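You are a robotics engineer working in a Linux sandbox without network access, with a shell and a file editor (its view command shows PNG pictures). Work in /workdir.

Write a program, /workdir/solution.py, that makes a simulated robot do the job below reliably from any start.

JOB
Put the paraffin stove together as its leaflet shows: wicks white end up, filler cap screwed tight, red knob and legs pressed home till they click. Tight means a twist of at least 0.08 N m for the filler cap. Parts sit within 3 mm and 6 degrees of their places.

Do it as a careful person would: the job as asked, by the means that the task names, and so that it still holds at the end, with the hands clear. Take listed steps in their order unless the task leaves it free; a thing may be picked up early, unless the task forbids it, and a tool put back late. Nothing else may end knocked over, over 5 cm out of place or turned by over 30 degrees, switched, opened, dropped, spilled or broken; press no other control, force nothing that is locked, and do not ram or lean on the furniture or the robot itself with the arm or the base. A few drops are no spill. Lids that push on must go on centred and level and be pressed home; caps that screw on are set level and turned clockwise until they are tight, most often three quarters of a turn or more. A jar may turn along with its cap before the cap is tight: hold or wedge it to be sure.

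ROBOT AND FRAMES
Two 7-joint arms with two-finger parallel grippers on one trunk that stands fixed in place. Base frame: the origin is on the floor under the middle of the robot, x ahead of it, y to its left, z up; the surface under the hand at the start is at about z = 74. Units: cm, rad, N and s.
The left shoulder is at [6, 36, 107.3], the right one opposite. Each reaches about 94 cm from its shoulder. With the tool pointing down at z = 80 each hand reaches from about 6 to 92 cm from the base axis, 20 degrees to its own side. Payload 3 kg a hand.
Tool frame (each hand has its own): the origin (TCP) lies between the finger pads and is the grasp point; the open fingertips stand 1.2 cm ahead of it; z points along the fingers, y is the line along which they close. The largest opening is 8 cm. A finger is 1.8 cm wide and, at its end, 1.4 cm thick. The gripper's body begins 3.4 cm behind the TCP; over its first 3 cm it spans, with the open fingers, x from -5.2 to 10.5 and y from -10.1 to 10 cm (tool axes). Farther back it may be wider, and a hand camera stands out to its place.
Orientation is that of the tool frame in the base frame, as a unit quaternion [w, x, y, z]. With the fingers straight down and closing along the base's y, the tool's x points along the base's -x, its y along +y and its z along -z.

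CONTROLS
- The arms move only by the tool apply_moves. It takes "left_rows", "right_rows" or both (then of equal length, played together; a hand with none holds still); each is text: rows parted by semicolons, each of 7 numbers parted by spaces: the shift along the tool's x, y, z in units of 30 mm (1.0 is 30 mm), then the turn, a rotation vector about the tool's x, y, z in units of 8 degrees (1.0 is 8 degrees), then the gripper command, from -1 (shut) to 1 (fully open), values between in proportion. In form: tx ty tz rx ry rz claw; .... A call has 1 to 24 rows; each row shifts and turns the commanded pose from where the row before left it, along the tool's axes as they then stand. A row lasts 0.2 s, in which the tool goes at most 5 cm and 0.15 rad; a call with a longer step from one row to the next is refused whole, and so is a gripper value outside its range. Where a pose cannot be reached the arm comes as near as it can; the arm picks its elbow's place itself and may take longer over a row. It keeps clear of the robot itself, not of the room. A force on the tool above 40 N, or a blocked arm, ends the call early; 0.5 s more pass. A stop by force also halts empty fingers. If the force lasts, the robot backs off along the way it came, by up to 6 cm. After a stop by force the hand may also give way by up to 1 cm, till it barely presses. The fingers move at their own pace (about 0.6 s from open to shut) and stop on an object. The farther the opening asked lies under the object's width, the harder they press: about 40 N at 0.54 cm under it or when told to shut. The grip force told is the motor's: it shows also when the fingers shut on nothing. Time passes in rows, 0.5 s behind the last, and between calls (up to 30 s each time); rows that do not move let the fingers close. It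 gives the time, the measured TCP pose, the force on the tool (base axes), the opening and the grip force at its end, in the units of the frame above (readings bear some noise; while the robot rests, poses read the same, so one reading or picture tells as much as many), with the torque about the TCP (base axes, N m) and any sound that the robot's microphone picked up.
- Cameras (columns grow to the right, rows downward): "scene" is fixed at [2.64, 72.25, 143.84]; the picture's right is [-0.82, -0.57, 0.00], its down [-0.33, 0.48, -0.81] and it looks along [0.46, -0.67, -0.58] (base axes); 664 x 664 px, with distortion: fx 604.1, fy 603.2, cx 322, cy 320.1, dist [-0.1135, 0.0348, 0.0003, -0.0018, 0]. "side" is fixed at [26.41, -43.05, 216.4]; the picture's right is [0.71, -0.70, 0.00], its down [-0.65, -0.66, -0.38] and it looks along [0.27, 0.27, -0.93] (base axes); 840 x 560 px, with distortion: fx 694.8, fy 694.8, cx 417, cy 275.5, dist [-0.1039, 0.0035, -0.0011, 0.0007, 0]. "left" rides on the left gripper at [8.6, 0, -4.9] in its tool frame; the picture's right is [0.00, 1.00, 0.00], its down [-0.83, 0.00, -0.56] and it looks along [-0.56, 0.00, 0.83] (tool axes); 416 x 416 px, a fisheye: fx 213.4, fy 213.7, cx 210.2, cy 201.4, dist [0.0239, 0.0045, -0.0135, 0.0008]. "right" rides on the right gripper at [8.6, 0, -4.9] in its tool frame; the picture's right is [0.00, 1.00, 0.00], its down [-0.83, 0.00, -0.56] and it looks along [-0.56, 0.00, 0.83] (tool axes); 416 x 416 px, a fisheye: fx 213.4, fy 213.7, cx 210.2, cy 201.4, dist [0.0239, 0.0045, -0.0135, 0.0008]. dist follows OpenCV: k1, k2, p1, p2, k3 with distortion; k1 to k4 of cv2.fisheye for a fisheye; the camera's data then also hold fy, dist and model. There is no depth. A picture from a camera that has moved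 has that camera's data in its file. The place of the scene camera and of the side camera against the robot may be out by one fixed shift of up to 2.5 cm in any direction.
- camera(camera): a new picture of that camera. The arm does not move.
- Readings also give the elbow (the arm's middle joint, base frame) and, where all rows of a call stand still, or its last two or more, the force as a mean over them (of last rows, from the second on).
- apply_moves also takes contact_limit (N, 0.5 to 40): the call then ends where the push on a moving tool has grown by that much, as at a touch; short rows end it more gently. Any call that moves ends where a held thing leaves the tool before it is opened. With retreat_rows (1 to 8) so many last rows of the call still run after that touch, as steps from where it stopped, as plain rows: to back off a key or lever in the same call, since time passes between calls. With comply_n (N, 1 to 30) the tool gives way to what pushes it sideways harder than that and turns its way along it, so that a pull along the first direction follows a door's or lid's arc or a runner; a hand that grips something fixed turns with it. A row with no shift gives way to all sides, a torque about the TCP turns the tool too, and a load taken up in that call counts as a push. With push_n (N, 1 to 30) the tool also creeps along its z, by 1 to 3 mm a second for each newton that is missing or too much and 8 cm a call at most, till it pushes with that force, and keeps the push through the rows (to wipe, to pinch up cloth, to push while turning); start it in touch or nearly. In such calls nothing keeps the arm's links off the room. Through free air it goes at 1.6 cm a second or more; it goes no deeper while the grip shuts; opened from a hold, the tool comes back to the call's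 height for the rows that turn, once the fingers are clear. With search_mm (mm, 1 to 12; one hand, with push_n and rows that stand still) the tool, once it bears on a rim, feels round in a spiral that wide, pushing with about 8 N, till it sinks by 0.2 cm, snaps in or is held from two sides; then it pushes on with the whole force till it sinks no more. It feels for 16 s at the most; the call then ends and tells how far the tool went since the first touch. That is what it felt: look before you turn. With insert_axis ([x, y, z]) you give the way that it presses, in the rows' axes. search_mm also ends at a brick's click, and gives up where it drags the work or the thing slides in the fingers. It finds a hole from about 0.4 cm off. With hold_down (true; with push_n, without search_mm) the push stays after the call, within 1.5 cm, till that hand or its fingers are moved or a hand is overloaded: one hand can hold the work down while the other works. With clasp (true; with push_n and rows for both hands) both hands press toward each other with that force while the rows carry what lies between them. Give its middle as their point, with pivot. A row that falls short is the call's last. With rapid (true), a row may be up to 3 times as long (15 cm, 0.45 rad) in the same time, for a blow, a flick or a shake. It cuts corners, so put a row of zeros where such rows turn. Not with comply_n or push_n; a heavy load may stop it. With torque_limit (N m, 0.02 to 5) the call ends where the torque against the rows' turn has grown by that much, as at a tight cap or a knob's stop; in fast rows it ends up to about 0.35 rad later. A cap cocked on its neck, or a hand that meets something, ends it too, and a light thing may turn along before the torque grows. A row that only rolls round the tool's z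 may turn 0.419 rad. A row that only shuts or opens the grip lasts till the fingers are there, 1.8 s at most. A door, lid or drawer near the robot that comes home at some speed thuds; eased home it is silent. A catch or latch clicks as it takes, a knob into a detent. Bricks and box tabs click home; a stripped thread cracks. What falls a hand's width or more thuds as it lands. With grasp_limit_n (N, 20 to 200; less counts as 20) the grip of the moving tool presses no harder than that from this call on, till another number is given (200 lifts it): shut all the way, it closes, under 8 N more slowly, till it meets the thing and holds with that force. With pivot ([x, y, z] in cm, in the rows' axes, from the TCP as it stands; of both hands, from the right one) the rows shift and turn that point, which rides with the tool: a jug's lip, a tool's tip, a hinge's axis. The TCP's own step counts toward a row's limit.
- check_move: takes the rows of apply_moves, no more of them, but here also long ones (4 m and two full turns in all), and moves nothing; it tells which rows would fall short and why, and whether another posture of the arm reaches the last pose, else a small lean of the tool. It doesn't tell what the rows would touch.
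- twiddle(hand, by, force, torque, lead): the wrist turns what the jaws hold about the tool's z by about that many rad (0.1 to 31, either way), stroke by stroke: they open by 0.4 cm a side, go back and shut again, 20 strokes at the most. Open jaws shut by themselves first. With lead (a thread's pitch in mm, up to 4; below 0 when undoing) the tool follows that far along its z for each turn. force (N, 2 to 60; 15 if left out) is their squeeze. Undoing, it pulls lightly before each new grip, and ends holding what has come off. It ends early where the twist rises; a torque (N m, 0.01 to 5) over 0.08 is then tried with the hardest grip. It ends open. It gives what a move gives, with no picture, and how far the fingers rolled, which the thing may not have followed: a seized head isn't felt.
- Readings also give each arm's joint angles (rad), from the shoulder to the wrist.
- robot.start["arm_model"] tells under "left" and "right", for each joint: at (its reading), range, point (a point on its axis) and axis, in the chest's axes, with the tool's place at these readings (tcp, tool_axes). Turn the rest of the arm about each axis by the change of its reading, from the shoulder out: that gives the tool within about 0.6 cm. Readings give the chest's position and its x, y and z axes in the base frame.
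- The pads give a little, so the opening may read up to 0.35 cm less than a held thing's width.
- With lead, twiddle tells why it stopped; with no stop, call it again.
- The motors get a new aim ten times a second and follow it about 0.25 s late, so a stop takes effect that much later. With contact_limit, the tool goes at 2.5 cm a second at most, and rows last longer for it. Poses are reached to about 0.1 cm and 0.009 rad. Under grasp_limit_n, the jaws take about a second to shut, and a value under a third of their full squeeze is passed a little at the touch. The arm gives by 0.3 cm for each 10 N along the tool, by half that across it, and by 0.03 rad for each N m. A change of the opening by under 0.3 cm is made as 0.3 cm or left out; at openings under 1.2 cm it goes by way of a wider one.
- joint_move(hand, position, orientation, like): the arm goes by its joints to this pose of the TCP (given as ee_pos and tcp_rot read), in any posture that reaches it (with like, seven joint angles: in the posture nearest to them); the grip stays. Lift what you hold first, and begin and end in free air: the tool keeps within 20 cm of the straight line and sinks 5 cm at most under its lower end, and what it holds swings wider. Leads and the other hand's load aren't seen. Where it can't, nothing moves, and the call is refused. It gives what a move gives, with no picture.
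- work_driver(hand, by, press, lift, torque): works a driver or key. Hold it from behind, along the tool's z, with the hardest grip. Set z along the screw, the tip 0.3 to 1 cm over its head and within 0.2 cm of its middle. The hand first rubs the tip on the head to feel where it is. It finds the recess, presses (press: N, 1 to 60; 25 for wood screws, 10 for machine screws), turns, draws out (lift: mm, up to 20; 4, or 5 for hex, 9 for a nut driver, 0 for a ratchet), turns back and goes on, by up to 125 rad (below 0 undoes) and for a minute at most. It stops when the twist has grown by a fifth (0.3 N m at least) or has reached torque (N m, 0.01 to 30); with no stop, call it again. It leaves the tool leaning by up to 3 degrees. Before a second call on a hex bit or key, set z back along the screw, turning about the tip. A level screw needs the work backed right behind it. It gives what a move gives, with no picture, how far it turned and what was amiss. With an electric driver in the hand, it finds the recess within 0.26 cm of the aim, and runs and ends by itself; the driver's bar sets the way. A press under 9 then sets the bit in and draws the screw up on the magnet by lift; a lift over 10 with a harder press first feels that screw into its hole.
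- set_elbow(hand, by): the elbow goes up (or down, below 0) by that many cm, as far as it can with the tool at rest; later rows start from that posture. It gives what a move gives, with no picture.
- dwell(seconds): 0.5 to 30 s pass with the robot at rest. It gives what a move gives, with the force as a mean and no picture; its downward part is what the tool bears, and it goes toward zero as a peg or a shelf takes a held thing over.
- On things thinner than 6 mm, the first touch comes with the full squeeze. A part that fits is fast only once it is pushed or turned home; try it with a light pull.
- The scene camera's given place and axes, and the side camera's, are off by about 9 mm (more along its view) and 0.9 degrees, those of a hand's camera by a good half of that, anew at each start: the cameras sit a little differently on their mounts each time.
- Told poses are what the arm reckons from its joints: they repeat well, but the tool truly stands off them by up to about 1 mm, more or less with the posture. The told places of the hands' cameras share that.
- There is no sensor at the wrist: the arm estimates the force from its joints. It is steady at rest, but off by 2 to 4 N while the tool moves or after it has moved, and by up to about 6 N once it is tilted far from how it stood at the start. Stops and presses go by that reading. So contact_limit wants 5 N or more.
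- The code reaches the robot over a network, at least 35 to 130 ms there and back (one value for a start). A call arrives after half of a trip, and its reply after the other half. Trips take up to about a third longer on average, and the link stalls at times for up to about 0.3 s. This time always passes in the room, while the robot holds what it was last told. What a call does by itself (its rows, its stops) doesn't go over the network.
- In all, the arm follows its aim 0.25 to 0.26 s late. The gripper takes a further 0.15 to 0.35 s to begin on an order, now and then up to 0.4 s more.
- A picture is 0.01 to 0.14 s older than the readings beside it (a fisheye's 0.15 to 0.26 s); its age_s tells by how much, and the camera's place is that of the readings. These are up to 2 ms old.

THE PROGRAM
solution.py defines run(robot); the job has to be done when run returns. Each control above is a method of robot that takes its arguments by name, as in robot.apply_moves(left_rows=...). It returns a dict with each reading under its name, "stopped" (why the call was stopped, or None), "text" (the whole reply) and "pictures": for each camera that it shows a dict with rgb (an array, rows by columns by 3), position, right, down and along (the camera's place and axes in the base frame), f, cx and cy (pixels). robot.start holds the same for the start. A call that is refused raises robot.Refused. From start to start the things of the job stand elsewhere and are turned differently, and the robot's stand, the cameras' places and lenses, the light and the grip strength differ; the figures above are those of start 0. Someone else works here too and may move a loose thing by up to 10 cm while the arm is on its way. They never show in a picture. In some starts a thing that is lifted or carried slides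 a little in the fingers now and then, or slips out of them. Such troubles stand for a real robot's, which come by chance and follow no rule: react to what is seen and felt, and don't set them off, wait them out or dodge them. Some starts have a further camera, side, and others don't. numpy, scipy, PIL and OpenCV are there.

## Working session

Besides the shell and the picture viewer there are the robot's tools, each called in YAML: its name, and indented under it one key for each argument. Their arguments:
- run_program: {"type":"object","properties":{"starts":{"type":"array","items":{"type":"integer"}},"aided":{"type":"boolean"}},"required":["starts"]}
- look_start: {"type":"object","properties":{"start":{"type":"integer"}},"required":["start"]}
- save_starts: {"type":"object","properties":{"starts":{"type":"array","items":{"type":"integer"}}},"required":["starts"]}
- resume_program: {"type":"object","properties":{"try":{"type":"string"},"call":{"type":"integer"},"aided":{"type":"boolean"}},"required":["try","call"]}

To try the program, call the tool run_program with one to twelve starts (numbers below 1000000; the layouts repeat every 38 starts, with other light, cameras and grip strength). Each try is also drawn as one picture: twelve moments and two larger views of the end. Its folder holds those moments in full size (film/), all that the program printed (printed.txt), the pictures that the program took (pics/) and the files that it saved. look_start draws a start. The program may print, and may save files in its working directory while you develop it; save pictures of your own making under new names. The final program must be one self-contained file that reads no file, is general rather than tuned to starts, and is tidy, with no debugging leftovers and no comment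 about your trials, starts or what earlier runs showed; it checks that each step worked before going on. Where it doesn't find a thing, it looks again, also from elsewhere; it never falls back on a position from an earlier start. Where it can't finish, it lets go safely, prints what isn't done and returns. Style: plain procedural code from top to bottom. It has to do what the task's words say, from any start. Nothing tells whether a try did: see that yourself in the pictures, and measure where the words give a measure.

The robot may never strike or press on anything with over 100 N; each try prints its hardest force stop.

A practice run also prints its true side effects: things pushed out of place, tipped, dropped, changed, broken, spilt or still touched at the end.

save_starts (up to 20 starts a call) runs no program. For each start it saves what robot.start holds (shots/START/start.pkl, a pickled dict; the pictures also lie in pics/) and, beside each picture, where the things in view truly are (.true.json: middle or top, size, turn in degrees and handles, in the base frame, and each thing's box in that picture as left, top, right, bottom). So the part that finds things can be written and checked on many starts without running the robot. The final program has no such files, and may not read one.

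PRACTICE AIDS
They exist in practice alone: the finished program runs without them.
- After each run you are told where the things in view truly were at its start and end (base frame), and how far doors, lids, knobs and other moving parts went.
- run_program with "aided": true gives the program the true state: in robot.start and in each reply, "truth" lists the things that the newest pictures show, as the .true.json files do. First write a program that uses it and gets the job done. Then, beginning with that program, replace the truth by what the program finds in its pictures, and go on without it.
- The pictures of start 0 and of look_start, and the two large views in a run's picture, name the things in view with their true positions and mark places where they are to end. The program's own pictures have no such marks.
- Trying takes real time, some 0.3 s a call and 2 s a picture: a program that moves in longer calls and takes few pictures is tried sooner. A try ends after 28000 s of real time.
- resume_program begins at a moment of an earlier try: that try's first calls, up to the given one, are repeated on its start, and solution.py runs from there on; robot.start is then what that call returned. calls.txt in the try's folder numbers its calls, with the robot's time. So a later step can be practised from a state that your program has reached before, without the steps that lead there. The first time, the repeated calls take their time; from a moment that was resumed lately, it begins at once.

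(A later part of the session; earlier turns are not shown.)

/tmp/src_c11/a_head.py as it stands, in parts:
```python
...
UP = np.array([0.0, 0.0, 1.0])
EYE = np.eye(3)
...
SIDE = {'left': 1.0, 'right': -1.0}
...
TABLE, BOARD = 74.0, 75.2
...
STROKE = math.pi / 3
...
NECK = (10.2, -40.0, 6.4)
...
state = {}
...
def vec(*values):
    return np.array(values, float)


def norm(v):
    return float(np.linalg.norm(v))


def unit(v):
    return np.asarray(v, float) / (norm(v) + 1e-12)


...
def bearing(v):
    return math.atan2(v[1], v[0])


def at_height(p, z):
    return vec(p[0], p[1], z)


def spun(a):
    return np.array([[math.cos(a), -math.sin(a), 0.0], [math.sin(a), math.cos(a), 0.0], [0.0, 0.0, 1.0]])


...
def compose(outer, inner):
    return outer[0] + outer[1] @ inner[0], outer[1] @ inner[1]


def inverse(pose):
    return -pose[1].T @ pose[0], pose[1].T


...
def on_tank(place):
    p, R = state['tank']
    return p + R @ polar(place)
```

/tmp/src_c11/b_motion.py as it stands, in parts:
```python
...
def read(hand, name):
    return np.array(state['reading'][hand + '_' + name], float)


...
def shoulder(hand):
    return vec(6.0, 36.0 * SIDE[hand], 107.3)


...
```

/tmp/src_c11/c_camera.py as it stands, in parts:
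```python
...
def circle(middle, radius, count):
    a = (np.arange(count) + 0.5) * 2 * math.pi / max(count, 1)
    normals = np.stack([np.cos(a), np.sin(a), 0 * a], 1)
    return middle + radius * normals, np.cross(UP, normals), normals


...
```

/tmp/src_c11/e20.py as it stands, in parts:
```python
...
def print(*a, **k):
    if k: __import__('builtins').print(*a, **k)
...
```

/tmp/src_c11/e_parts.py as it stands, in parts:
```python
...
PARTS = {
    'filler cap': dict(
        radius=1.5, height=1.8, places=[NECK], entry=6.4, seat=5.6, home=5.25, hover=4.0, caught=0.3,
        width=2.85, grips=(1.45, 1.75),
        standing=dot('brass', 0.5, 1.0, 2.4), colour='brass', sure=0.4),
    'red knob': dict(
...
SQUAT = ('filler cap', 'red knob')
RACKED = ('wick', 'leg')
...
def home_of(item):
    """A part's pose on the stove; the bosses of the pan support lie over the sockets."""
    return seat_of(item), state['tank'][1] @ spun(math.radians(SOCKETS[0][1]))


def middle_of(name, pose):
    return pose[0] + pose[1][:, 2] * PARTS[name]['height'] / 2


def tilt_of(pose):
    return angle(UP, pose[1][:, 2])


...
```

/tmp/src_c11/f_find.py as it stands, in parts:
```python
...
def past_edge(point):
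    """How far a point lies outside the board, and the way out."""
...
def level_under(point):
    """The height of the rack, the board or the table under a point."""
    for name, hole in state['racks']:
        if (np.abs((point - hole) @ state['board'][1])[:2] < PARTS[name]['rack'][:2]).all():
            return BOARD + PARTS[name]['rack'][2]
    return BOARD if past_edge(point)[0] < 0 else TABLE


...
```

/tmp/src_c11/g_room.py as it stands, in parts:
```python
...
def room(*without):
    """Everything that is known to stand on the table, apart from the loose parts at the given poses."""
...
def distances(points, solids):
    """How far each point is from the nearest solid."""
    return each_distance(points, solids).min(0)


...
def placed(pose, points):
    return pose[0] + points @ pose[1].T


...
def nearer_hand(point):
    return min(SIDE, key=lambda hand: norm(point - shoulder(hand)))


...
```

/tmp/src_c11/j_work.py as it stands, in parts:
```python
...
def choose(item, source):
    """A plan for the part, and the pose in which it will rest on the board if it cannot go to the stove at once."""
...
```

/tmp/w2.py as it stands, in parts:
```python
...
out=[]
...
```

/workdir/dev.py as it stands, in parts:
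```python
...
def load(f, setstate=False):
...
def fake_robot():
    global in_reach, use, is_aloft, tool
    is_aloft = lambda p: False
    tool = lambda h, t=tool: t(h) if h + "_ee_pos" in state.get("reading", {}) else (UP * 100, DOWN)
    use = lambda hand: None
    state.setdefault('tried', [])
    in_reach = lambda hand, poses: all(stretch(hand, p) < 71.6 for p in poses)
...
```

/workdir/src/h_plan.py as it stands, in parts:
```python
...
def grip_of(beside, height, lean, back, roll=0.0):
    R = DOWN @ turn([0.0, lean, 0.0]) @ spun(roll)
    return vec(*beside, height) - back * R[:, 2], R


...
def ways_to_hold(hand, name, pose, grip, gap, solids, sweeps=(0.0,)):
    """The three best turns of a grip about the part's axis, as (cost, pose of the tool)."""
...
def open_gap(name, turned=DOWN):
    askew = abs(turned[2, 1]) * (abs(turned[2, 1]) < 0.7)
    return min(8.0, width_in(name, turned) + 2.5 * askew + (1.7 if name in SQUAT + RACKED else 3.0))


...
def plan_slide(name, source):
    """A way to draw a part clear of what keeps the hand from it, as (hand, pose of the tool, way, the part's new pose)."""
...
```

run_program:
  starts: [2013,2014,2015,2016,2017,2018,2019,2020,2021,2022,2023,2024]

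```text
start 2013: the program ran to its end; ended at 1247 s after 605 calls; force stops 0; side effects: none; picture: runs/056_start2013/film.png
truly, at the start (base frame, cm): stove tank middle [60.4, -10.4, 79.1], turned -90.0 degrees; wick middle [51.3, -27.9, 77.5], turned -90.0 degrees; wick middle [51.3, -31.9, 77.5], turned -90.0 degrees; wick middle [51.3, -35.9, 77.5], turned -90.0 degrees; wick middle [51.3, -39.9, 77.5], turned -90.0 degrees; wick middle [56.3, -27.9, 77.5], turned -90.0 degrees; wick middle [56.3, -31.9, 77.5], turned -90.0 degrees; wick middle [56.3, -35.9, 77.5], turned -90.0 degrees; heat shield middle [76.2, -50.1, 79.7], turned 70.0 degrees; wick middle [56.3, -39.9, 77.5], turned -90.0 degrees; inner flame sleeve middle [50.5, -51.2, 79.5], turned -92.0 degrees; outer flame sleeve middle [82.6, -1.8, 79.0], turned -77.0 degrees; pan support middle [76.8, 20.2, 76.6], turned -176.0 degrees; stove leg middle [51.9, 23.1, 81.5], turned -90.0 degrees; stove leg middle [51.9, 17.6, 81.5], turned -90.0 degrees; filler cap middle [46.3, 8.7, 75.5], turned 20.0 degrees
truly, at the end (base frame, cm): stove tank middle [60.4, -10.4, 79.1], turned -90.0 degrees; wick middle [58.9, -6.8, 83.9], turned -97.0 degrees; wick middle [56.8, -8.9, 83.9], turned -66.0 degrees; wick middle [56.8, -11.9, 83.9], turned -69.0 degrees; wick middle [58.9, -14.0, 83.9], turned -131.0 degrees; wick middle [61.9, -6.8, 83.9], turned -69.0 degrees; wick middle [64.0, -8.9, 83.9], turned -53.0 degrees; wick middle [64.0, -12.0, 83.9], turned -65.0 degrees; heat shield middle [60.3, -10.4, 86.3], turned 108.0 degrees; wick middle [61.9, -14.0, 83.9], turned -49.0 degrees; inner flame sleeve middle [60.4, -10.4, 85.9], turned -45.0 degrees; outer flame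 sleeve middle [60.4, -10.4, 85.7], turned -53.0 degrees; pan support middle [60.4, -10.4, 92.9], turned 150.0 degrees; stove leg middle [51.2, -10.4, 86.7], turned 160.0 degrees; stove leg middle [65.0, -2.5, 86.7], turned -127.0 degrees; filler cap middle [53.8, -18.2, 81.4], turned 62.0 degrees
The stove is put together.

start 2014: the program ran to its end; ended at 1391 s after 656 calls; force stops 0; side effects: none; picture: runs/056_start2014/film.png
truly, at the start (base frame, cm): stove tank middle [68.9, 7.3, 79.1], turned -3.0 degrees; wick middle [46.1, -14.4, 77.5], turned -93.0 degrees; wick middle [45.9, -18.4, 77.5], turned -93.0 degrees; wick middle [45.7, -22.4, 77.5], turned -93.0 degrees; wick middle [45.5, -26.4, 77.5], turned -93.0 degrees; wick middle [51.1, -14.7, 77.5], turned -93.0 degrees; wick middle [50.9, -18.7, 77.5], turned -93.0 degrees; wick middle [50.7, -22.7, 77.5], turned -93.0 degrees; heat shield middle [60.5, -33.1, 80.0], turned -178.0 degrees; wick middle [50.5, -26.7, 77.5], turned -93.0 degrees; inner flame sleeve middle [79.2, -31.7, 76.8], turned -96.0 degrees; outer flame sleeve middle [68.5, -16.5, 79.3], turned -93.0 degrees; pan support middle [69.6, 34.3, 76.6], turned -21.0 degrees; stove leg middle [49.0, 36.5, 81.5], turned -93.0 degrees; stove leg middle [48.7, 31.0, 81.5], turned -93.0 degrees; filler cap middle [43.4, 36.3, 75.6], turned 132.0 degrees
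truly, at the end (base frame, cm): stove tank middle [68.9, 7.3, 79.1], turned -3.0 degrees; wick middle [67.6, 11.0, 83.9], turned -40.0 degrees; wick middle [65.4, 8.9, 83.9], turned -77.0 degrees; wick middle [65.3, 6.0, 83.9], turned -70.0 degrees; wick middle [67.2, 3.8, 83.9], turned -62.0 degrees; wick middle [70.6, 10.8, 83.9], turned -34.0 degrees; wick middle [72.6, 8.6, 83.9], turned -63.0 degrees; wick middle [72.4, 5.6, 83.9], turned -85.0 degrees; heat shield middle [68.9, 7.2, 86.3], turned -156.0 degrees; wick middle [70.2, 3.6, 83.9], turned 47.0 degrees; inner flame sleeve middle [69.0, 7.3, 85.9], turned 135.0 degrees; outer flame sleeve middle [69.0, 7.2, 85.7], turned -74.0 degrees; pan support middle [68.9, 7.3, 92.9], turned -3.0 degrees; stove leg middle [61.2, 12.3, 86.7], turned -84.0 degrees; stove leg middle [77.1, 11.5, 86.7], turned 176.0 degrees; filler cap middle [76.4, 0.3, 81.4], turned -109.0 degrees
The stove is put together.

start 2015: the program ran to its end; ended at 1218 s after 576 calls; force stops 0; side effects: none; picture: runs/056_start2015/film.png
truly, at the start (base frame, cm): stove tank middle [60.2, -2.7, 79.1], turned -91.0 degrees; wick middle [51.0, -20.1, 77.5], turned -91.0 degrees; wick middle [51.0, -24.1, 77.5], turned -91.0 degrees; wick middle [50.9, -28.1, 77.5], turned -91.0 degrees; wick middle [50.9, -32.1, 77.5], turned -91.0 degrees; wick middle [56.0, -20.1, 77.5], turned -91.0 degrees; wick middle [56.0, -24.1, 77.5], turned -91.0 degrees; wick middle [55.9, -28.1, 77.5], turned -91.0 degrees; heat shield middle [75.8, -41.6, 79.8], turned 112.0 degrees; wick middle [55.9, -32.1, 77.5], turned -91.0 degrees; inner flame sleeve middle [57.8, -39.2, 79.5], turned -105.0 degrees; outer flame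 sleeve middle [82.3, -0.9, 79.0], turned 158.0 degrees; pan support middle [68.5, 26.2, 76.6], turned -91.0 degrees; stove leg middle [52.0, 30.9, 81.5], turned -91.0 degrees; stove leg middle [51.9, 25.4, 81.5], turned -91.0 degrees; filler cap middle [49.0, 20.1, 76.1], turned -180.0 degrees
truly, at the end (base frame, cm): stove tank middle [60.2, -2.7, 79.1], turned -90.0 degrees; wick middle [58.7, 0.9, 83.9], turned -115.0 degrees; wick middle [56.6, -1.2, 83.9], turned -46.0 degrees; wick middle [56.5, -4.2, 83.9], turned -72.0 degrees; wick middle [58.7, -6.3, 83.9], turned 71.0 degrees; wick middle [61.7, 0.9, 83.9], turned -77.0 degrees; wick middle [63.8, -1.2, 83.9], turned -55.0 degrees; wick middle [63.8, -4.2, 83.9], turned -59.0 degrees; heat shield middle [60.2, -2.8, 86.3], turned 136.0 degrees; wick middle [61.7, -6.3, 83.9], turned -125.0 degrees; inner flame sleeve middle [60.1, -2.7, 85.9], turned -70.0 degrees; outer flame sleeve middle [60.2, -2.7, 85.7], turned -163.0 degrees; pan support middle [60.1, -2.8, 93.0], turned -90.0 degrees; stove leg middle [51.0, -2.7, 86.7], turned -46.0 degrees; stove leg middle [64.9, 5.2, 86.7], turned -148.0 degrees; filler cap middle [53.6, -10.5, 81.4], turned 153.0 degrees
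The stove is put together.

start 2016: the program ran to its end; ended at 1341 s after 642 calls; force stops 0; side effects: none; picture: runs/056_start2016/film.png
truly, at the start (base frame, cm): stove tank middle [60.4, 6.3, 79.1], turned -90.0 degrees; wick middle [51.5, -11.3, 77.5], turned -90.0 degrees; wick middle [51.6, -15.3, 77.5], turned -90.0 degrees; wick middle [51.6, -19.3, 77.5], turned -90.0 degrees; wick middle [51.6, -23.3, 77.5], turned -90.0 degrees; wick middle [56.5, -11.3, 77.5], turned -90.0 degrees; wick middle [56.6, -15.3, 77.5], turned -90.0 degrees; wick middle [56.6, -19.3, 77.5], turned -90.0 degrees; heat shield middle [75.7, -33.7, 79.8], turned -55.0 degrees; wick middle [56.6, -23.3, 77.5], turned -90.0 degrees; inner flame sleeve middle [53.2, -41.9, 76.8], turned -174.0 degrees; outer flame sleeve middle [80.4, -3.1, 79.3], turned -9.0 degrees; pan support middle [66.0, 46.0, 76.6], turned -80.0 degrees; stove leg middle [51.7, 39.7, 81.5], turned -90.0 degrees; stove leg middle [51.7, 34.2, 81.5], turned -90.0 degrees; filler cap middle [53.9, 25.4, 76.1], turned -70.0 degrees
truly, at the end (base frame, cm): stove tank middle [60.5, 6.2, 79.1], turned -89.0 degrees; wick middle [58.9, 9.8, 83.9], turned -133.0 degrees; wick middle [56.9, 7.7, 83.9], turned -74.0 degrees; wick middle [56.9, 4.7, 83.9], turned -72.0 degrees; wick middle [59.0, 2.6, 83.9], turned -27.0 degrees; wick middle [61.9, 9.9, 83.9], turned -85.0 degrees; wick middle [64.1, 7.8, 83.9], turned -69.0 degrees; wick middle [64.1, 4.8, 83.9], turned -77.0 degrees; heat shield middle [60.5, 6.2, 86.3], turned -29.0 degrees; wick middle [62.0, 2.7, 83.9], turned -57.0 degrees; inner flame sleeve middle [60.6, 6.3, 85.9], turned 170.0 degrees; outer flame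 sleeve middle [60.5, 6.2, 85.7], turned -28.0 degrees; pan support middle [60.5, 6.2, 92.9], turned -89.0 degrees; stove leg middle [51.3, 6.2, 86.7], turned -50.0 degrees; stove leg middle [65.0, 14.3, 86.7], turned -150.0 degrees; filler cap middle [54.0, -1.6, 81.4], turned -130.0 degrees
The stove is put together.

start 2017: the program ran to its end; ended at 1271 s after 623 calls; force stops 0; side effects: none; picture: runs/056_start2017/film.png
truly, at the start (base frame, cm): stove tank middle [61.5, -0.5, 79.1], turned -86.0 degrees; wick middle [53.8, -18.6, 77.5], turned -86.0 degrees; wick middle [54.2, -22.6, 77.5], turned -86.0 degrees; wick middle [54.5, -26.6, 77.5], turned -86.0 degrees; wick middle [54.8, -30.6, 77.5], turned -86.0 degrees; wick middle [58.8, -18.3, 77.5], turned -86.0 degrees; wick middle [59.1, -22.2, 77.5], turned -86.0 degrees; wick middle [59.4, -26.2, 77.5], turned -86.0 degrees; heat shield middle [71.8, -38.7, 80.0], turned 4.0 degrees; wick middle [59.8, -30.2, 77.5], turned -86.0 degrees; inner flame sleeve middle [53.0, -39.0, 79.5], turned -15.0 degrees; outer flame sleeve middle [76.3, -17.9, 79.3], turned -86.0 degrees; pan support middle [75.7, 32.3, 76.6], turned -97.0 degrees; stove leg middle [50.4, 32.2, 81.5], turned -86.0 degrees; stove leg middle [50.8, 26.8, 81.5], turned -86.0 degrees; filler cap middle [49.7, 21.8, 76.1], turned 65.0 degrees
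truly, at the end (base frame, cm): stove tank middle [61.5, -0.5, 79.1], turned -86.0 degrees; wick middle [59.8, 2.9, 83.9], turned -107.0 degrees; wick middle [57.8, 0.7, 83.9], turned -53.0 degrees; wick middle [58.0, -2.3, 83.9], turned -63.0 degrees; wick middle [60.3, -4.2, 83.9], turned 24.0 degrees; wick middle [62.7, 3.2, 83.9], turned -61.0 degrees; wick middle [65.0, 1.2, 83.9], turned -47.0 degrees; wick middle [65.2, -1.7, 83.9], turned -106.0 degrees; heat shield middle [61.5, -0.6, 86.3], turned 13.0 degrees; wick middle [63.3, -4.0, 83.9], turned -9.0 degrees; inner flame sleeve middle [61.6, -0.6, 85.9], turned 19.0 degrees; outer flame sleeve middle [61.5, -0.6, 85.7], turned -74.0 degrees; pan support middle [61.5, -0.6, 93.0], turned -85.0 degrees; stove leg middle [52.3, -1.3, 86.7], turned -40.0 degrees; stove leg middle [65.5, 7.8, 86.7], turned -131.0 degrees; filler cap middle [55.6, -8.8, 81.4], turned 41.0 degrees
Trying again: stopped in row 4 (right hand): the held thing left the tool; the commanded pose is now the measured one
The stove is put together.

start 2018: the program ran to its end; ended at 1247 s after 605 calls; force stops 0; side effects: none; picture: runs/056_start2018/film.png
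truly, at the start (base frame, cm): stove tank middle [59.1, -3.7, 79.1], turned -91.0 degrees; wick middle [49.9, -21.1, 77.5], turned -91.0 degrees; wick middle [49.8, -25.1, 77.5], turned -91.0 degrees; wick middle [49.8, -29.1, 77.5], turned -91.0 degrees; wick middle [49.7, -33.1, 77.5], turned -91.0 degrees; wick middle [54.9, -21.2, 77.5], turned -91.0 degrees; wick middle [54.8, -25.2, 77.5], turned -91.0 degrees; wick middle [54.8, -29.2, 77.5], turned -91.0 degrees; heat shield middle [77.0, -44.0, 79.6], turned -166.0 degrees; wick middle [54.7, -33.2, 77.5], turned -91.0 degrees; inner flame sleeve middle [50.8, -45.2, 79.5], turned -85.0 degrees; outer flame sleeve middle [72.4, -22.4, 79.3], turned -91.0 degrees; pan support middle [65.4, 22.6, 76.6], turned 84.0 degrees; stove leg middle [51.1, 29.9, 81.5], turned -91.0 degrees; stove leg middle [51.1, 24.4, 81.5], turned -91.0 degrees; filler cap middle [47.2, 13.3, 76.1], turned -103.0 degrees
truly, at the end (base frame, cm): stove tank middle [59.2, -3.8, 79.1], turned -91.0 degrees; wick middle [57.7, -0.2, 83.9], turned -126.0 degrees; wick middle [55.6, -2.3, 83.9], turned -67.0 degrees; wick middle [55.6, -5.3, 83.9], turned -57.0 degrees; wick middle [57.6, -7.4, 83.9], turned 0.0 degrees; wick middle [60.7, -0.2, 83.9], turned -75.0 degrees; wick middle [62.8, -2.3, 83.9], turned -55.0 degrees; wick middle [62.8, -5.3, 83.9], turned -78.0 degrees; heat shield middle [59.2, -3.8, 86.3], turned -140.0 degrees; wick middle [60.6, -7.4, 83.9], turned -55.0 degrees; inner flame sleeve middle [59.2, -3.8, 85.9], turned -41.0 degrees; outer flame sleeve middle [59.2, -3.8, 85.7], turned -75.0 degrees; pan support middle [59.2, -3.8, 92.9], turned 29.0 degrees; stove leg middle [50.0, -3.7, 86.7], turned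 -52.0 degrees; stove leg middle [63.9, 4.1, 86.7], turned -147.0 degrees; filler cap middle [52.5, -11.5, 81.4], turned -132.0 degrees
The stove is put together.

start 2019: the program ran to its end; ended at 1333 s after 633 calls; force stops 0; side effects: none; picture: runs/056_start2019/film.png
truly, at the start (base frame, cm): stove tank middle [69.4, -0.6, 79.1], turned 176.0 degrees; wick middle [46.7, -17.0, 77.5], turned -95.0 degrees; wick middle [46.3, -21.0, 77.5], turned -95.0 degrees; wick middle [46.0, -25.0, 77.5], turned -95.0 degrees; wick middle [45.6, -29.0, 77.5], turned -95.0 degrees; wick middle [51.7, -17.5, 77.5], turned -95.0 degrees; wick middle [51.3, -21.5, 77.5], turned -95.0 degrees; wick middle [50.9, -25.5, 77.5], turned -95.0 degrees; heat shield middle [64.3, -42.2, 80.0], turned 22.0 degrees; wick middle [50.6, -29.5, 77.5], turned -95.0 degrees; inner flame sleeve middle [49.7, -36.2, 79.5], turned -113.0 degrees; outer flame sleeve middle [64.0, -23.0, 79.3], turned 22.0 degrees; pan support middle [76.1, 30.6, 76.6], turned 52.0 degrees; stove leg middle [52.0, 33.7, 81.5], turned -95.0 degrees; stove leg middle [51.5, 28.2, 81.5], turned -95.0 degrees; filler cap middle [53.1, 24.0, 76.1], turned -85.0 degrees
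truly, at the end (base frame, cm): stove tank middle [69.2, -0.6, 79.1], turned 176.0 degrees; wick middle [73.0, 0.7, 83.9], turned -64.0 degrees; wick middle [72.8, -2.2, 83.9], turned -85.0 degrees; wick middle [65.6, -1.8, 83.9], turned -63.0 degrees; wick middle [67.5, -4.1, 83.9], turned -39.0 degrees; wick middle [71.0, 3.0, 83.9], turned -99.0 degrees; wick middle [68.0, 3.2, 83.9], turned -94.0 degrees; wick middle [65.7, 1.2, 83.9], turned -59.0 degrees; heat shield middle [69.2, -0.6, 86.3], turned 45.0 degrees; wick middle [70.5, -4.2, 83.9], turned -85.0 degrees; inner flame sleeve middle [69.2, -0.6, 85.9], turned -58.0 degrees; outer flame sleeve middle [69.3, -0.6, 85.7], turned 30.0 degrees; pan support middle [69.3, -0.6, 93.0], turned 56.0 degrees; stove leg middle [76.9, -5.6, 86.7], turned -38.0 degrees; stove leg middle [69.8, 8.6, 86.7], turned -117.0 degrees; filler cap middle [61.9, 6.5, 81.4], turned -110.0 degrees
The stove is put together.

start 2020: the program ran to its end; ended at 1245 s after 593 calls; force stops 0; side effects: none; picture: runs/056_start2020/film.png
truly, at the start (base frame, cm): stove tank middle [51.5, 4.4, 79.1], turned -92.0 degrees; wick middle [42.0, -12.8, 77.5], turned -92.0 degrees; wick middle [41.8, -16.8, 77.5], turned -92.0 degrees; wick middle [41.7, -20.8, 77.5], turned -92.0 degrees; wick middle [41.6, -24.8, 77.5], turned -92.0 degrees; wick middle [47.0, -13.0, 77.5], turned -92.0 degrees; wick middle [46.8, -17.0, 77.5], turned -92.0 degrees; wick middle [46.7, -21.0, 77.5], turned -92.0 degrees; heat shield middle [68.3, -32.4, 79.9], turned 5.0 degrees; wick middle [46.6, -25.0, 77.5], turned -92.0 degrees; inner flame sleeve middle [44.3, -45.2, 76.8], turned -176.0 degrees; outer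 flame sleeve middle [70.7, -7.2, 79.3], turned 87.0 degrees; pan support middle [63.1, 33.8, 76.6], turned -138.0 degrees; stove leg middle [44.1, 38.1, 81.5], turned -92.0 degrees; stove leg middle [43.9, 32.6, 81.5], turned -92.0 degrees; filler cap middle [41.6, 28.6, 76.1], turned -72.0 degrees
truly, at the end (base frame, cm): stove tank middle [51.6, 4.3, 79.1], turned -92.0 degrees; wick middle [50.2, 8.0, 83.9], turned 20.0 degrees; wick middle [48.1, 5.9, 83.9], turned -102.0 degrees; wick middle [47.9, 2.9, 83.9], turned -72.0 degrees; wick middle [50.0, 0.7, 83.9], turned -28.0 degrees; wick middle [53.2, 7.9, 83.9], turned -81.0 degrees; wick middle [55.2, 5.7, 83.9], turned -75.0 degrees; wick middle [55.1, 2.7, 83.9], turned -71.0 degrees; heat shield middle [51.6, 4.3, 86.3], turned 27.0 degrees; wick middle [52.9, 0.7, 83.9], turned -77.0 degrees; inner flame sleeve middle [51.7, 4.3, 85.9], turned -91.0 degrees; outer flame sleeve middle [51.6, 4.3, 85.7], turned 97.0 degrees; pan support middle [51.6, 4.3, 93.0], turned 148.0 degrees; stove leg middle [42.4, 4.6, 86.7], turned -47.0 degrees; stove leg middle [56.4, 12.2, 86.7], turned -149.0 degrees; filler cap middle [44.8, -3.3, 81.3], turned 147.0 degrees
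The stove is put together.

start 2021: the program ran to its end; ended at 1506 s after 700 calls; force stops 0; side effects: none; picture: runs/056_start2021/film.png
truly, at the start (base frame, cm): stove tank middle [52.4, 16.5, 79.1], turned -92.0 degrees; wick middle [42.8, -0.7, 77.5], turned -92.0 degrees; wick middle [42.7, -4.7, 77.5], turned -92.0 degrees; wick middle [42.5, -8.7, 77.5], turned -92.0 degrees; wick middle [42.4, -12.7, 77.5], turned -92.0 degrees; wick middle [47.8, -0.8, 77.5], turned -92.0 degrees; wick middle [47.7, -4.8, 77.5], turned -92.0 degrees; wick middle [47.5, -8.8, 77.5], turned -92.0 degrees; heat shield middle [62.8, -24.2, 80.0], turned -44.0 degrees; wick middle [47.4, -12.8, 77.5], turned -92.0 degrees; inner flame sleeve middle [47.4, -25.7, 79.5], turned 93.0 degrees; outer flame sleeve middle [62.4, -3.3, 79.3], turned 172.0 degrees; pan support middle [63.7, 53.1, 76.6], turned -159.0 degrees; stove leg middle [45.0, 50.3, 81.5], turned -92.0 degrees; stove leg middle [44.8, 44.8, 81.5], turned -92.0 degrees; filler cap middle [44.2, 32.0, 76.1], turned -28.0 degrees
truly, at the end (base frame, cm): stove tank middle [52.4, 16.5, 79.1], turned -92.0 degrees; wick middle [51.1, 20.1, 83.9], turned 17.0 degrees; wick middle [48.9, 18.1, 83.9], turned -57.0 degrees; wick middle [48.8, 15.1, 83.9], turned -54.0 degrees; wick middle [50.8, 12.9, 83.9], turned -32.0 degrees; wick middle [54.0, 20.1, 83.9], turned -113.0 degrees; wick middle [56.1, 17.8, 83.9], turned 16.0 degrees; wick middle [56.0, 14.9, 83.9], turned -17.0 degrees; heat shield middle [52.4, 16.5, 86.3], turned -15.0 degrees; wick middle [53.8, 12.8, 83.9], turned -89.0 degrees; inner flame sleeve middle [52.5, 16.5, 85.9], turned 141.0 degrees; outer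 flame sleeve middle [52.4, 16.5, 85.7], turned -175.0 degrees; pan support middle [52.4, 16.5, 92.9], turned 148.0 degrees; stove leg middle [43.2, 16.8, 86.7], turned -52.0 degrees; stove leg middle [57.3, 24.3, 86.7], turned -153.0 degrees; filler cap middle [45.6, 8.9, 81.3], turned -76.0 degrees
Trying again: the red knob is not where it was
The stove is put together.

start 2022: the program ran to its end; ended at 1266 s after 616 calls; force stops 0; side effects: none; picture: runs/056_start2022/film.png
truly, at the start (base frame, cm): stove tank middle [54.7, -1.9, 79.1], turned -91.0 degrees; wick middle [45.3, -19.2, 77.5], turned -91.0 degrees; wick middle [45.2, -23.2, 77.5], turned -91.0 degrees; wick middle [45.2, -27.2, 77.5], turned -91.0 degrees; wick middle [45.1, -31.2, 77.5], turned -91.0 degrees; wick middle [50.3, -19.4, 77.5], turned -91.0 degrees; wick middle [50.2, -23.4, 77.5], turned -91.0 degrees; wick middle [50.2, -27.3, 77.5], turned -91.0 degrees; heat shield middle [63.2, -37.0, 80.0], turned -17.0 degrees; wick middle [50.1, -31.3, 77.5], turned -91.0 degrees; inner flame sleeve middle [42.1, -37.7, 79.5], turned -158.0 degrees; outer flame sleeve middle [76.2, -5.2, 79.1], turned -20.0 degrees; pan support middle [64.1, 38.2, 76.6], turned -146.0 degrees; stove leg middle [46.9, 31.7, 81.5], turned -91.0 degrees; stove leg middle [46.8, 26.2, 81.5], turned -91.0 degrees; filler cap middle [43.4, 14.8, 76.1], turned 41.0 degrees
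truly, at the end (base frame, cm): stove tank middle [54.7, -2.0, 79.1], turned -91.0 degrees; wick middle [53.3, 1.6, 83.9], turned 17.0 degrees; wick middle [51.2, -0.5, 83.9], turned -63.0 degrees; wick middle [51.1, -3.4, 83.9], turned -76.0 degrees; wick middle [53.2, -5.6, 83.9], turned 25.0 degrees; wick middle [56.3, 1.5, 83.9], turned -74.0 degrees; wick middle [58.4, -0.6, 83.9], turned -70.0 degrees; wick middle [58.3, -3.6, 83.9], turned -107.0 degrees; heat shield middle [54.7, -2.0, 86.3], turned 10.0 degrees; wick middle [56.2, -5.6, 83.9], turned -13.0 degrees; inner flame sleeve middle [54.8, -2.0, 85.9], turned -127.0 degrees; outer flame sleeve middle [54.8, -2.0, 85.7], turned -40.0 degrees; pan support middle [54.7, -2.1, 93.0], turned 149.0 degrees; stove leg middle [45.5, -1.8, 86.7], turned -43.0 degrees; stove leg middle [59.5, 5.9, 86.7], turned -141.0 degrees; filler cap middle [48.0, -9.7, 81.4], turned 8.0 degrees
The stove is put together.

start 2023: the program ran to its end; ended at 1281 s after 603 calls; force stops 0; side effects: none; picture: runs/056_start2023/film.png
truly, at the start (base frame, cm): stove tank middle [67.5, 12.5, 79.1], turned -92.0 degrees; wick middle [57.9, -4.7, 77.5], turned -92.0 degrees; wick middle [57.8, -8.7, 77.5], turned -92.0 degrees; wick middle [57.6, -12.7, 77.5], turned -92.0 degrees; wick middle [57.5, -16.7, 77.5], turned -92.0 degrees; wick middle [62.9, -4.9, 77.5], turned -92.0 degrees; wick middle [62.8, -8.9, 77.5], turned -92.0 degrees; wick middle [62.6, -12.9, 77.5], turned -92.0 degrees; heat shield middle [82.5, -22.9, 80.0], turned 68.0 degrees; wick middle [62.5, -16.9, 77.5], turned -92.0 degrees; inner flame sleeve middle [64.4, -37.2, 76.8], turned -6.0 degrees; outer flame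 sleeve middle [80.4, -6.5, 79.3], turned -92.0 degrees; pan support middle [85.5, 40.7, 76.6], turned -30.0 degrees; stove leg middle [60.2, 46.2, 81.5], turned -92.0 degrees; stove leg middle [60.0, 40.7, 81.5], turned -92.0 degrees; filler cap middle [58.1, 29.4, 76.1], turned -107.0 degrees
truly, at the end (base frame, cm): stove tank middle [67.6, 12.4, 79.1], turned -92.0 degrees; wick middle [66.2, 16.1, 83.9], turned 13.0 degrees; wick middle [64.0, 14.0, 83.9], turned -102.0 degrees; wick middle [64.0, 11.0, 83.9], turned -72.0 degrees; wick middle [66.0, 8.9, 83.9], turned -25.0 degrees; wick middle [69.2, 16.0, 83.9], turned -72.0 degrees; wick middle [71.2, 13.8, 83.9], turned -49.0 degrees; wick middle [71.2, 10.8, 83.9], turned -75.0 degrees; heat shield middle [67.6, 12.4, 86.3], turned 90.0 degrees; wick middle [69.0, 8.7, 83.9], turned -79.0 degrees; inner flame sleeve middle [67.7, 12.4, 85.9], turned -22.0 degrees; outer flame sleeve middle [67.7, 12.4, 85.7], turned -86.0 degrees; pan support middle [67.6, 12.4, 92.9], turned -92.0 degrees; stove leg middle [58.4, 12.7, 86.7], turned -52.0 degrees; stove leg middle [72.4, 20.2, 86.7], turned -145.0 degrees; filler cap middle [60.8, 4.8, 81.4], turned -174.0 degrees
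The stove is put together.

start 2024: the program ran to its end; ended at 1419 s after 658 calls; force stops 0; side effects: none; picture: runs/056_start2024/film.png
truly, at the start (base frame, cm): stove tank middle [67.1, 1.0, 79.1], turned 79.0 degrees; wick middle [46.4, -21.9, 77.5], turned -88.0 degrees; wick middle [46.5, -25.9, 77.5], turned -88.0 degrees; wick middle [46.6, -29.9, 77.5], turned -88.0 degrees; wick middle [46.8, -33.9, 77.5], turned -88.0 degrees; wick middle [51.4, -21.8, 77.5], turned -88.0 degrees; wick middle [51.5, -25.8, 77.5], turned -88.0 degrees; wick middle [51.6, -29.8, 77.5], turned -88.0 degrees; heat shield middle [71.6, -44.4, 79.7], turned -133.0 degrees; wick middle [51.8, -33.8, 77.5], turned -88.0 degrees; inner flame sleeve middle [54.7, -41.2, 79.5], turned -43.0 degrees; outer flame sleeve middle [58.9, -20.8, 79.3], turned 2.0 degrees; pan support middle [63.6, 33.4, 76.6], turned 140.0 degrees; stove leg middle [45.3, 29.1, 81.5], turned -88.0 degrees; stove leg middle [45.5, 23.6, 81.5], turned -88.0 degrees; filler cap middle [44.7, 42.3, 74.9], turned 32.0 degrees
truly, at the end (base frame, cm): stove tank middle [67.1, 1.1, 79.1], turned 79.0 degrees; wick middle [69.2, 4.3, 83.9], turned -104.0 degrees; wick middle [70.9, 1.9, 83.9], turned -50.0 degrees; wick middle [70.4, -1.1, 83.9], turned -74.0 degrees; wick middle [67.9, -2.8, 83.9], turned -141.0 degrees; wick middle [66.3, 4.9, 83.9], turned 26.0 degrees; wick middle [63.9, 3.2, 83.9], turned -47.0 degrees; wick middle [63.3, 0.3, 83.9], turned -66.0 degrees; heat shield middle [67.1, 1.0, 86.3], turned -107.0 degrees; wick middle [65.0, -2.2, 83.9], turned -67.0 degrees; inner flame sleeve middle [67.2, 1.1, 85.9], turned 3.0 degrees; outer flame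 sleeve middle [67.2, 1.1, 85.7], turned 6.0 degrees; pan support middle [67.1, 1.1, 92.9], turned 79.0 degrees; stove leg middle [76.2, -0.7, 86.7], turned -8.0 degrees; stove leg middle [64.1, 9.7, 86.7], turned -93.0 degrees; filler cap middle [75.0, 7.5, 81.3], turned -64.0 degrees
Trying again: the filler cap is not where it was
The stove is put together.
```

```bash
cd /workdir; ls shots | wc -l; ls runs/*/cp_00.pkl | sed 's/.*start//; s/\/.*//' | awk '{print $1%38}' | sort -n | uniq | tr '\n' ' '; nproc; cat > /tmp/a.py <<'E'
exec(open('/workdir/dev.py').read())
L={}
for f in sorted(glob.glob('/workdir/runs/0[345]*/cp_00.pkl')):
    s=pickle.load(open(f,'rb'))
    if 'racks' in s and all(len(s['loose'].get(n,[]))==len(PARTS[n]['places']) for n in PARTS): L[int(f.split('start')[1].split('/')[0])%38]=f
print(len(L)); pickle.dump(L,open('/tmp/layouts.pkl','wb'))
for k in sorted(L):
    s=pickle.load(open(L[k],'rb')); p,R=s['board']; loc=lambda q:((q-p)@R)
    f=lambda n:'%s(%3.0f %3.0f t%.1f)'%(n[:2],*loc(middle_of(n,s['loose'][n][0]))[:2],tilt_of(s['loose'][n][0]))
    print('%2d'%k,'B(%2.0f %3.0f %2.0f)'%(p[0],p[1],math.degrees(bearing(R[:,0]))),'T(%2.0f %2.0f %4.0f)'%(*loc(s['tank'][0])[:2],math.degrees(bearing(s['tank'][1][:,0]))),*[f(n) for n in PARTS if n not in RACKED],'L(%2.0f %3.0f)'%tuple(loc(s['leaflet'][0])[:2]))
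E
python3 /tmp/a.py
```

```text
38
0 1 2 3 4 5 6 7 8 9 10 11 12 13 14 15 16 17 18 19 20 21 22 23 24 25 26 27 28 29 30 31 32 33 34 35 36 37 2
33
 0 B(59   2 -3) T( 9  5   -3) fi(-18  33 t0.6) re(-16  26 t0.0) in( 21 -33 t1.6) ou( 10 -18 t0.0) he(  3 -35 t0.0) pa(  9  32 t0.0) L(27 -28)
 1 B(64  -3 -1) T(-4 -0  -91) fi(-15  23 t0.0) re(  3  15 t0.0) in( -6 -37 t0.0) ou( 19   2 t0.2) he( 13 -39 t0.1) pa(  4  29 t0.0) L(29 -31)
 2 B(64   6  0) T(-3 -0  -90) fi(-10  19 t0.0) re(-18  30 t0.6) in(-11 -48 t1.6) ou( 16  -9 t0.0) he( 12 -40 t0.1) pa(  2  40 t0.0) L(26 -30)
 3 B(65  -0  4) T(-4  0  -86) fi(-14  23 t0.0) re( -3  44 t0.0) in(-15 -38 t0.0) ou( 10 -18 t0.0) he(  4 -39 t0.0) pa( 13  32 t0.0) L(24 -16)
 4 B(63  -4 -1) T(-3 -0  -91) fi(-16  17 t0.0) re(-19  28 t1.6) in(-11 -42 t0.0) ou( 10 -19 t0.0) he( 15 -40 t0.1) pa(  2  26 t0.0) L(26 -36)
 5 B(61  -1 -5) T( 8  1  176) fi(-10  24 t0.0) re(-19  23 t1.6) in( -8 -36 t0.0) ou(  5 -22 t0.0) he(  7 -41 t0.0) pa( 12  33 t0.0) L(28 -25)
 6 B(55   4 -2) T(-4 -0  -92) fi(-14  24 t0.0) re(-16  33 t1.6) in( -9 -50 t1.6) ou( 16 -11 t0.0) he( 15 -36 t0.0) pa(  7  30 t0.0) L(39 -31)
 7 B(56  16 -2) T(-3 -0  -92) fi(-12  15 t0.0) re(-18  24 t0.6) in( -7 -42 t0.0) ou(  7 -19 t0.0) he(  8 -40 t0.0) pa(  7  37 t0.0) L(24 -22)
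 8 B(58  -2 -1) T(-4 -0  -91) fi(-15  16 t0.0) re(-18  24 t0.6) in(-15 -36 t0.0) ou( 18  -3 t0.2) he(  6 -35 t0.0) pa(  5  40 t0.0) L(25 -33)
 9 B(71  12 -2) T(-3 -0  -92) fi(-13  17 t0.0) re( -5  22 t0.0) in( -5 -50 t1.6) ou( 10 -19 t0.0) he( 13 -35 t0.0) pa( 13  29 t0.0) L(41 -36)
10 B(58  -4  2) T( 9  5   79) fi(-12  47 t0.0) re(-18   3 t1.6) in( -5 -37 t0.0) ou( -0 -17 t0.0) he( 12 -41 t0.1) pa(  6  37 t0.0) L(27 -29)
11 B(58  10 -1) T(-3 -0  -91) fi(-15  22 t0.0) re( -5  42 t0.0) in(-16 -50 t1.6) ou(  6 -22 t0.0) he( -0 -42 t0.0) pa( 13  32 t0.0) L(24 -33)
12 B(55   5  2) T(-3 -0  -88) fi(-14  23 t0.0) re(-16  15 t0.0) in( -8 -49 t1.6) ou( 18   2 t0.2) he( 10 -43 t0.1) pa(  2  41 t0.0) L(23 -28)
13 B(48  10 -0) T(-4  0  -90) fi(-13  17 t0.0) re(-16  31 t0.0) in( -8 -35 t0.0) ou(  2 -22 t0.0) he( 14 -43 t0.1) pa( 12  36 t0.1) L(27 -36)
15 B(71   7  2) T(-3 -0  -88) fi(-18  33 t1.6) re( -8  15 t0.0) in(-13 -41 t0.0) ou( 10 -19 t0.0) he( 11 -35 t0.0) pa( 10  27 t0.0) L(40 -25)
16 B(54  -3 -3) T(-4  0  -93) fi( -1  16 t0.0) re(-16  38 t0.0) in( -5 -38 t0.0) ou( 10 -18 t0.0) he( 12 -40 t0.1) pa(  8  34 t0.0) L(26 -35)
17 B(70  -9  1) T( 2  4  100) fi(-12  24 t0.0) re(-16  31 t0.0) in( -1 -25 t0.0) ou( 14 -22 t0.0) he(  7 -41 t0.0) pa(  7  32 t0.0) L(26 -32)
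18 B(62  -2 -3) T(-4 -0  -93) fi(-16  29 t0.0) re(-19  37 t1.6) in( -5 -36 t0.0) ou( 10 -19 t0.0) he( 10 -40 t0.0) pa(  7  38 t0.0) L(27 -31)
19 B(56   2 -1) T(-4 -0  -91) fi(-11  45 t0.0) re(-12  20 t0.0) in( -8 -50 t1.6) ou( 10 -18 t0.0) he(  9 -37 t0.0) pa(  8  30 t0.0) L(25 -26)
21 B(63   1  0) T(-4 -0  -90) fi(-13  46 t0.0) re( -1  16 t0.0) in(-12 -43 t0.0) ou( 18 -18 t0.2) he( 13 -35 t0.0) pa(  4  40 t0.0) L(40 -22)
22 B(55  11 -4) T( 7  4  174) fi(-16  -3 t0.0) re(-10  -4 t0.0) in(-10 -43 t0.0) ou(  5 -18 t0.0) he( 14 -41 t0.1) pa( 11  35 t0.0) L(28 -21)
24 B(70   3 -3) T(-4  0  -93) fi(-10  23 t0.0) re(-16  36 t0.0) in(-16 -37 t0.0) ou( 10 -19 t0.0) he(  8 -37 t0.0) pa(  9  34 t0.0) L(26 -33)
25 B(63   8 -4) T(-3  0  -94) fi(-18  38 t0.5) re(-13  18 t0.0) in(-16 -35 t0.0) ou( 10 -19 t0.0) he(  7 -37 t0.0) pa(  7  31 t0.0) L(25 -26)
26 B(58   7  0) T(-3 -0  -89) fi( -3  17 t0.0) re( -9  16 t0.0) in(-10 -49 t1.6) ou( 18 -23 t0.2) he( 13 -41 t0.1) pa(  4  35 t0.0) L(28 -33)
27 B(69  -1 -3) T(-4 -0  -93) fi(-18  24 t0.6) re( -1  15 t0.0) in( -6 -38 t0.0) ou(  5 -23 t0.0) he( 15 -42 t0.1) pa( 10  33 t0.0) L(27 -31)
29 B(54   1 -2) T( 5  1  -88) fi(-13   8 t0.0) re(-16  -1 t0.0) in( -7 -36 t0.0) ou( 10 -19 t0.0) he( 12 -41 t0.1) pa(  7  39 t0.0) L(24 -34)
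30 B(59   6  0) T(-4 -0  -90) fi(-18  37 t0.5) re(-16  20 t0.0) in( -6 -37 t0.0) ou( 18 -13 t0.2) he(  9 -31 t0.0) pa( 10  25 t0.0) L(27 -36)
31 B(59  -5 -3) T(-4 -0  -93) fi(-16  32 t0.0) re( -8  15 t0.0) in(-15 -41 t0.0) ou( 19  10 t0.2) he(  8 -40 t0.0) pa(  2  35 t0.0) L(29 -25)
33 B(55  -1 -3) T(-4 -0  -93) fi(-18  16 t0.5) re(-19  37 t1.6) in(-15 -40 t0.0) ou( 15 -21 t0.0) he(  9 -41 t0.0) pa(  5  34 t0.0) L(27 -25)
34 B(70   7  2) T(-4  0  -88) fi( -6  28 t0.0) re(-20  36 t1.6) in(-15 -38 t0.0) ou( 14 -20 t0.0) he(  4 -40 t0.0) pa( 12  32 t0.0) L(24 -29)
35 B(53   6 -0) T(-4  0  -90) fi( -5  15 t0.0) re(-16  16 t0.0) in(-13 -35 t0.0) ou( 16 -24 t0.0) he(  9 -45 t0.1) pa( 12  27 t0.0) L(27 -40)
36 B(56   0  4) T(-4  0  -86) fi(-18  20 t0.5) re( -4  43 t0.0) in(-13 -35 t0.0) ou(  2 -21 t0.0) he(  9 -45 t0.1) pa( 13  28 t0.0) L(47   6)
37 B(64 -10 -0) T(-4  0  -90) fi(-18  19 t0.6) re( -8  47 t0.0) in(-13 -41 t0.0) ou( 19   9 t0.2) he( 12 -40 t0.1) pa( 13  31 t0.0) L(29 -23)
```

```bash
cd /workdir; cat > syn.py <<'E'
# offline: shuffled and shifted layouts; does the planner get every part home?
exec(open('/workdir/dev.py').read())
import multiprocessing as mp, os
def note(*a): pass
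fake_robot()
L = {k: pickle.load(open(f, 'rb')) for k, f in pickle.load(open('/tmp/layouts.pkl', 'rb')).items()}
K = sorted(L)
def dense(name, pose):
    r, h = PARTS[name]['radius'], PARTS[name]['height']
    return placed(pose, np.vstack([circle(UP * z, s * r, 40)[0] for z in np.linspace(0.3, h, 5) for s in (0.3, 0.6, 1)]))
def make(seed):
    rng = np.random.default_rng(seed)
    base = L[rng.choice(K)]; state.update(pickle.loads(pickle.dumps(base)))
    B = vec(rng.uniform(48, 72), rng.uniform(-11, 17), BOARD), spun(rng.uniform(-0.09, 0.09))
    mv = lambda s, p: compose(B, compose(inverse(s['board']), p))
    state['board'] = B; state['tank'] = mv(base, base['tank']); state['leaflet'] = mv(base, base['leaflet'])
    if abs(((base['tank'][0] - base['board'][0]) @ base['board'][1])[0] + 3.5) > 2:
        state['tank'] = state['tank'][0], spun(rng.integers(4) * math.pi / 2 + rng.uniform(-0.2, 0.2))
    state['racks'] = [(n, mv(base, (h, EYE))[0]) for n, h in base['racks']]
    state['loose'] = {n: [mv(base, p) for p in base['loose'][n]] if n in RACKED else [] for n in PARTS}
    for n in ['pan support', 'heat shield', 'outer sleeve', 'inner sleeve', 'filler cap', 'red knob']:
        for _ in range(200):
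            s = L[rng.choice(K)]; p = mv(s, s['loose'][n][0])
            if tilt_of(p) < 0.03 or tilt_of(p) > 1.0:
                q = p[0] + vec(*rng.uniform(-1.5, 1.5, 2), 0), spun(rng.uniform(0, 6.28) * (n != 'inner sleeve')) @ p[1]
                if abs(level_under(middle_of(n, q)) - level_under(middle_of(n, p))) < 0.1 and (past_edge(middle_of(n, q))[0] < -0.3 or past_edge(middle_of(n, q))[0] > PARTS[n]['radius'] + 0.5): p = q
            if distances(dense(n, p), room()[2:]).min() > (2.0 if n in SQUAT else 1.0): break
        state['loose'][n] = [p]
    state.update(tried=[], hand='left', done=set()); state['held high'] = set()
def case(seed):
    make(seed); out = []; t0 = time.time()
    neck = on_tank(NECK); hand = nearer_hand(neck + vec(0, 3, 0))
    if min(norm((neck - shoulder(e))[:2]) for e in SIDE) >= 79.2:
        state['tank'] = state['tank'][0] + min(4.5, norm((neck - shoulder(hand))[:2]) - 78.0) * unit(at_height(shoulder(hand) - neck, 0.0)), state['tank'][1]; out.append('draw')
    for item in sorted([(name, k) for name in PARTS for k in range(len(PARTS[name]['places']))], key=turn_in_order):
        name = item[0]
        pose = sorted(state['loose'][name], key=lambda p: round(norm(p[0] - state['tank'][0])))[0]; hist = ''
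        for _ in range(6):
            plan, resting = choose(item, pose)
            if plan and resting is None: hist += '.'; break
            old = pose
            if plan: hist += 'r'; pose = resting
            else:
                try: pose = plan_slide(name, pose)[3]; hist += 's'
                except Trouble: break
            state['loose'][name] = [pose if p is old else p for p in state['loose'][name]]
        if not hist.endswith('.'): out.append('FAIL:%s%d:%s@%s,t%.1f,d%.0f' % (name, item[1], hist, middle_of(name, pose)[:2].round(), tilt_of(pose), min(norm((middle_of(name, pose) - shoulder(e))[:2]) for e in SIDE)))
        elif len(hist) > 1: out.append(name[:4] + ':' + hist)
        elif plan[0] > 7: out.append(name[:4] + ':c%.0f' % plan[0])
        state['loose'][name] = [p for p in state['loose'][name] if p is not pose]; state['done'].add(item)
        if name == 'filler cap' and not any(ways_to_hold(h, name, home_of(item), grip_of((0, 0), z, 0, 0), open_gap(name), room(), (0, STROKE / 2, STROKE)) for h in SIDE for z in (1.8, 2.0, 2.2, 2.5)): out.append('FAIL:tighten d%.0f' % min(norm((on_tank(NECK) - shoulder(e))[:2]) for e in SIDE))
    print(seed, 'B', state['board'][0][:2].round(), 'T', state['tank'][0][:2].round(), '%.0f' % math.degrees(bearing(state['tank'][1][:, 0])), *out, '%.0fs' % (time.time() - t0), flush=True)
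if __name__ == '__main__':
    with mp.Pool(2) as P: P.map(case, range(int(sys.argv[1]), int(sys.argv[2])), 1)
E
export OMP_NUM_THREADS=1 OPENBLAS_NUM_THREADS=1; timeout 560 python3 syn.py 0 80 > /tmp/syn0.txt 2>&1; wc -l /tmp/syn0.txt; cat /tmp/syn0.txt | cut -c1-170
```

```text
47 /tmp/syn0.txt
1 B [71. -7.] T [67. -7.] -85 red :r. 18s
0 B [ 54. -10.] T [ 51. -10.] -95 fill:r. 21s
2 B [55. 12.] T [52. 12.] -94 16s
3 B [54. 11.] T [50. 11.] -89 15s
4 B [60. 16.] T [57. 17.] -94 15s
5 B [67.  3.] T [64.  4.] -92 14s
7 B [70. 11.] T [66. 11.] -93 14s
6 B [56. -1.] T [53. -1.] -91 fill:r. 24s
8 B [72. -2.] T [68. -2.] -87 fill:r. FAIL:outer sleeve0:@[89.  1.],t0.2,d90 24s
9 B [55.  6.] T [51.  6.] -87 17s
10 B [53. 12.] T [58. 13.] -90 18s
12 B [71. -6.] T [74. -1.] 87 draw FAIL:tighten d80 red :r. 21s
11 B [60.  6.] T [57.  6.] -95 fill:r. red :rr. 52s
13 B [69. 12.] T [65. 12.] -92 fill:r. FAIL:outer sleeve0:@[86. -2.],t0.2,d87 28s
14 B [57.  9.] T [53.  8.] -86 red :rr. 27s
15 B [68. -1.] T [64. -1.] -94 red :srr. 29s
16 B [58. -8.] T [55. -8.] -91 fill:r. 21s
17 B [52.  5.] T [48.  5.] -91 red :r. 21s
18 B [65. -3.] T [62. -3.] -94 fill:r. 19s
19 B [70. -3.] T [67. -3.] -95 13s
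20 B [59. -8.] T [56. -8.] -90 red :rr. 36s
21 B [63.  9.] T [59.  9.] -94 fill:r. 27s
23 B [63. -7.] T [60. -7.] -94 15s
22 B [53. -9.] T [57. -7.] 89 red :r. 20s
24 B [58.  5.] T [54.  5.] -90 19s
25 B [48. -5.] T [50. -1.] -11 24s
26 B [54. -9.] T [50. -9.] -88 20s
27 B [56. -8.] T [65. -3.] -170 fill:r. red :r. 27s
29 B [60.  4.] T [57.  4.] -92 fill:r. 18s
28 B [69. 10.] T [66. 11.] -95 fill:r. 37s
30 B [58. -8.] T [55. -8.] -89 red :r. 25s
31 B [50.  8.] T [46.  8.] -90 fill:r. 27s
32 B [62. -0.] T [58. -0.] -92 21s
34 B [69. -4.] T [65. -4.] -88 red :rr. 24s
33 B [62. 14.] T [58. 15.] -92 red :r. 62s
35 B [59. 15.] T [55. 15.] -85 red :r. 23s
36 B [58. 14.] T [54. 14.] -91 red :r. 26s
37 B [64. -9.] T [72. -8.] 176 red :r. 25s
39 B [61. -7.] T [57. -7.] -92 20s
38 B [54.  9.] T [50.  9.] -89 red :r. 24s
41 B [66. -7.] T [63. -8.] -87 fill:r. 27s
40 B [65. 15.] T [61. 16.] -95 fill:r. 31s
42 B [59. 13.] T [55. 13.] -88 red :r. 22s
43 B [ 49. -10.] T [50. -6.] -178 red :r. 23s
44 B [54.  0.] T [51.  0.] -85 18s
45 B [61. 10.] T [57. 10.] -87 red :r. 18s
47 B [66.  2.] T [63.  2.] -94 11s
```

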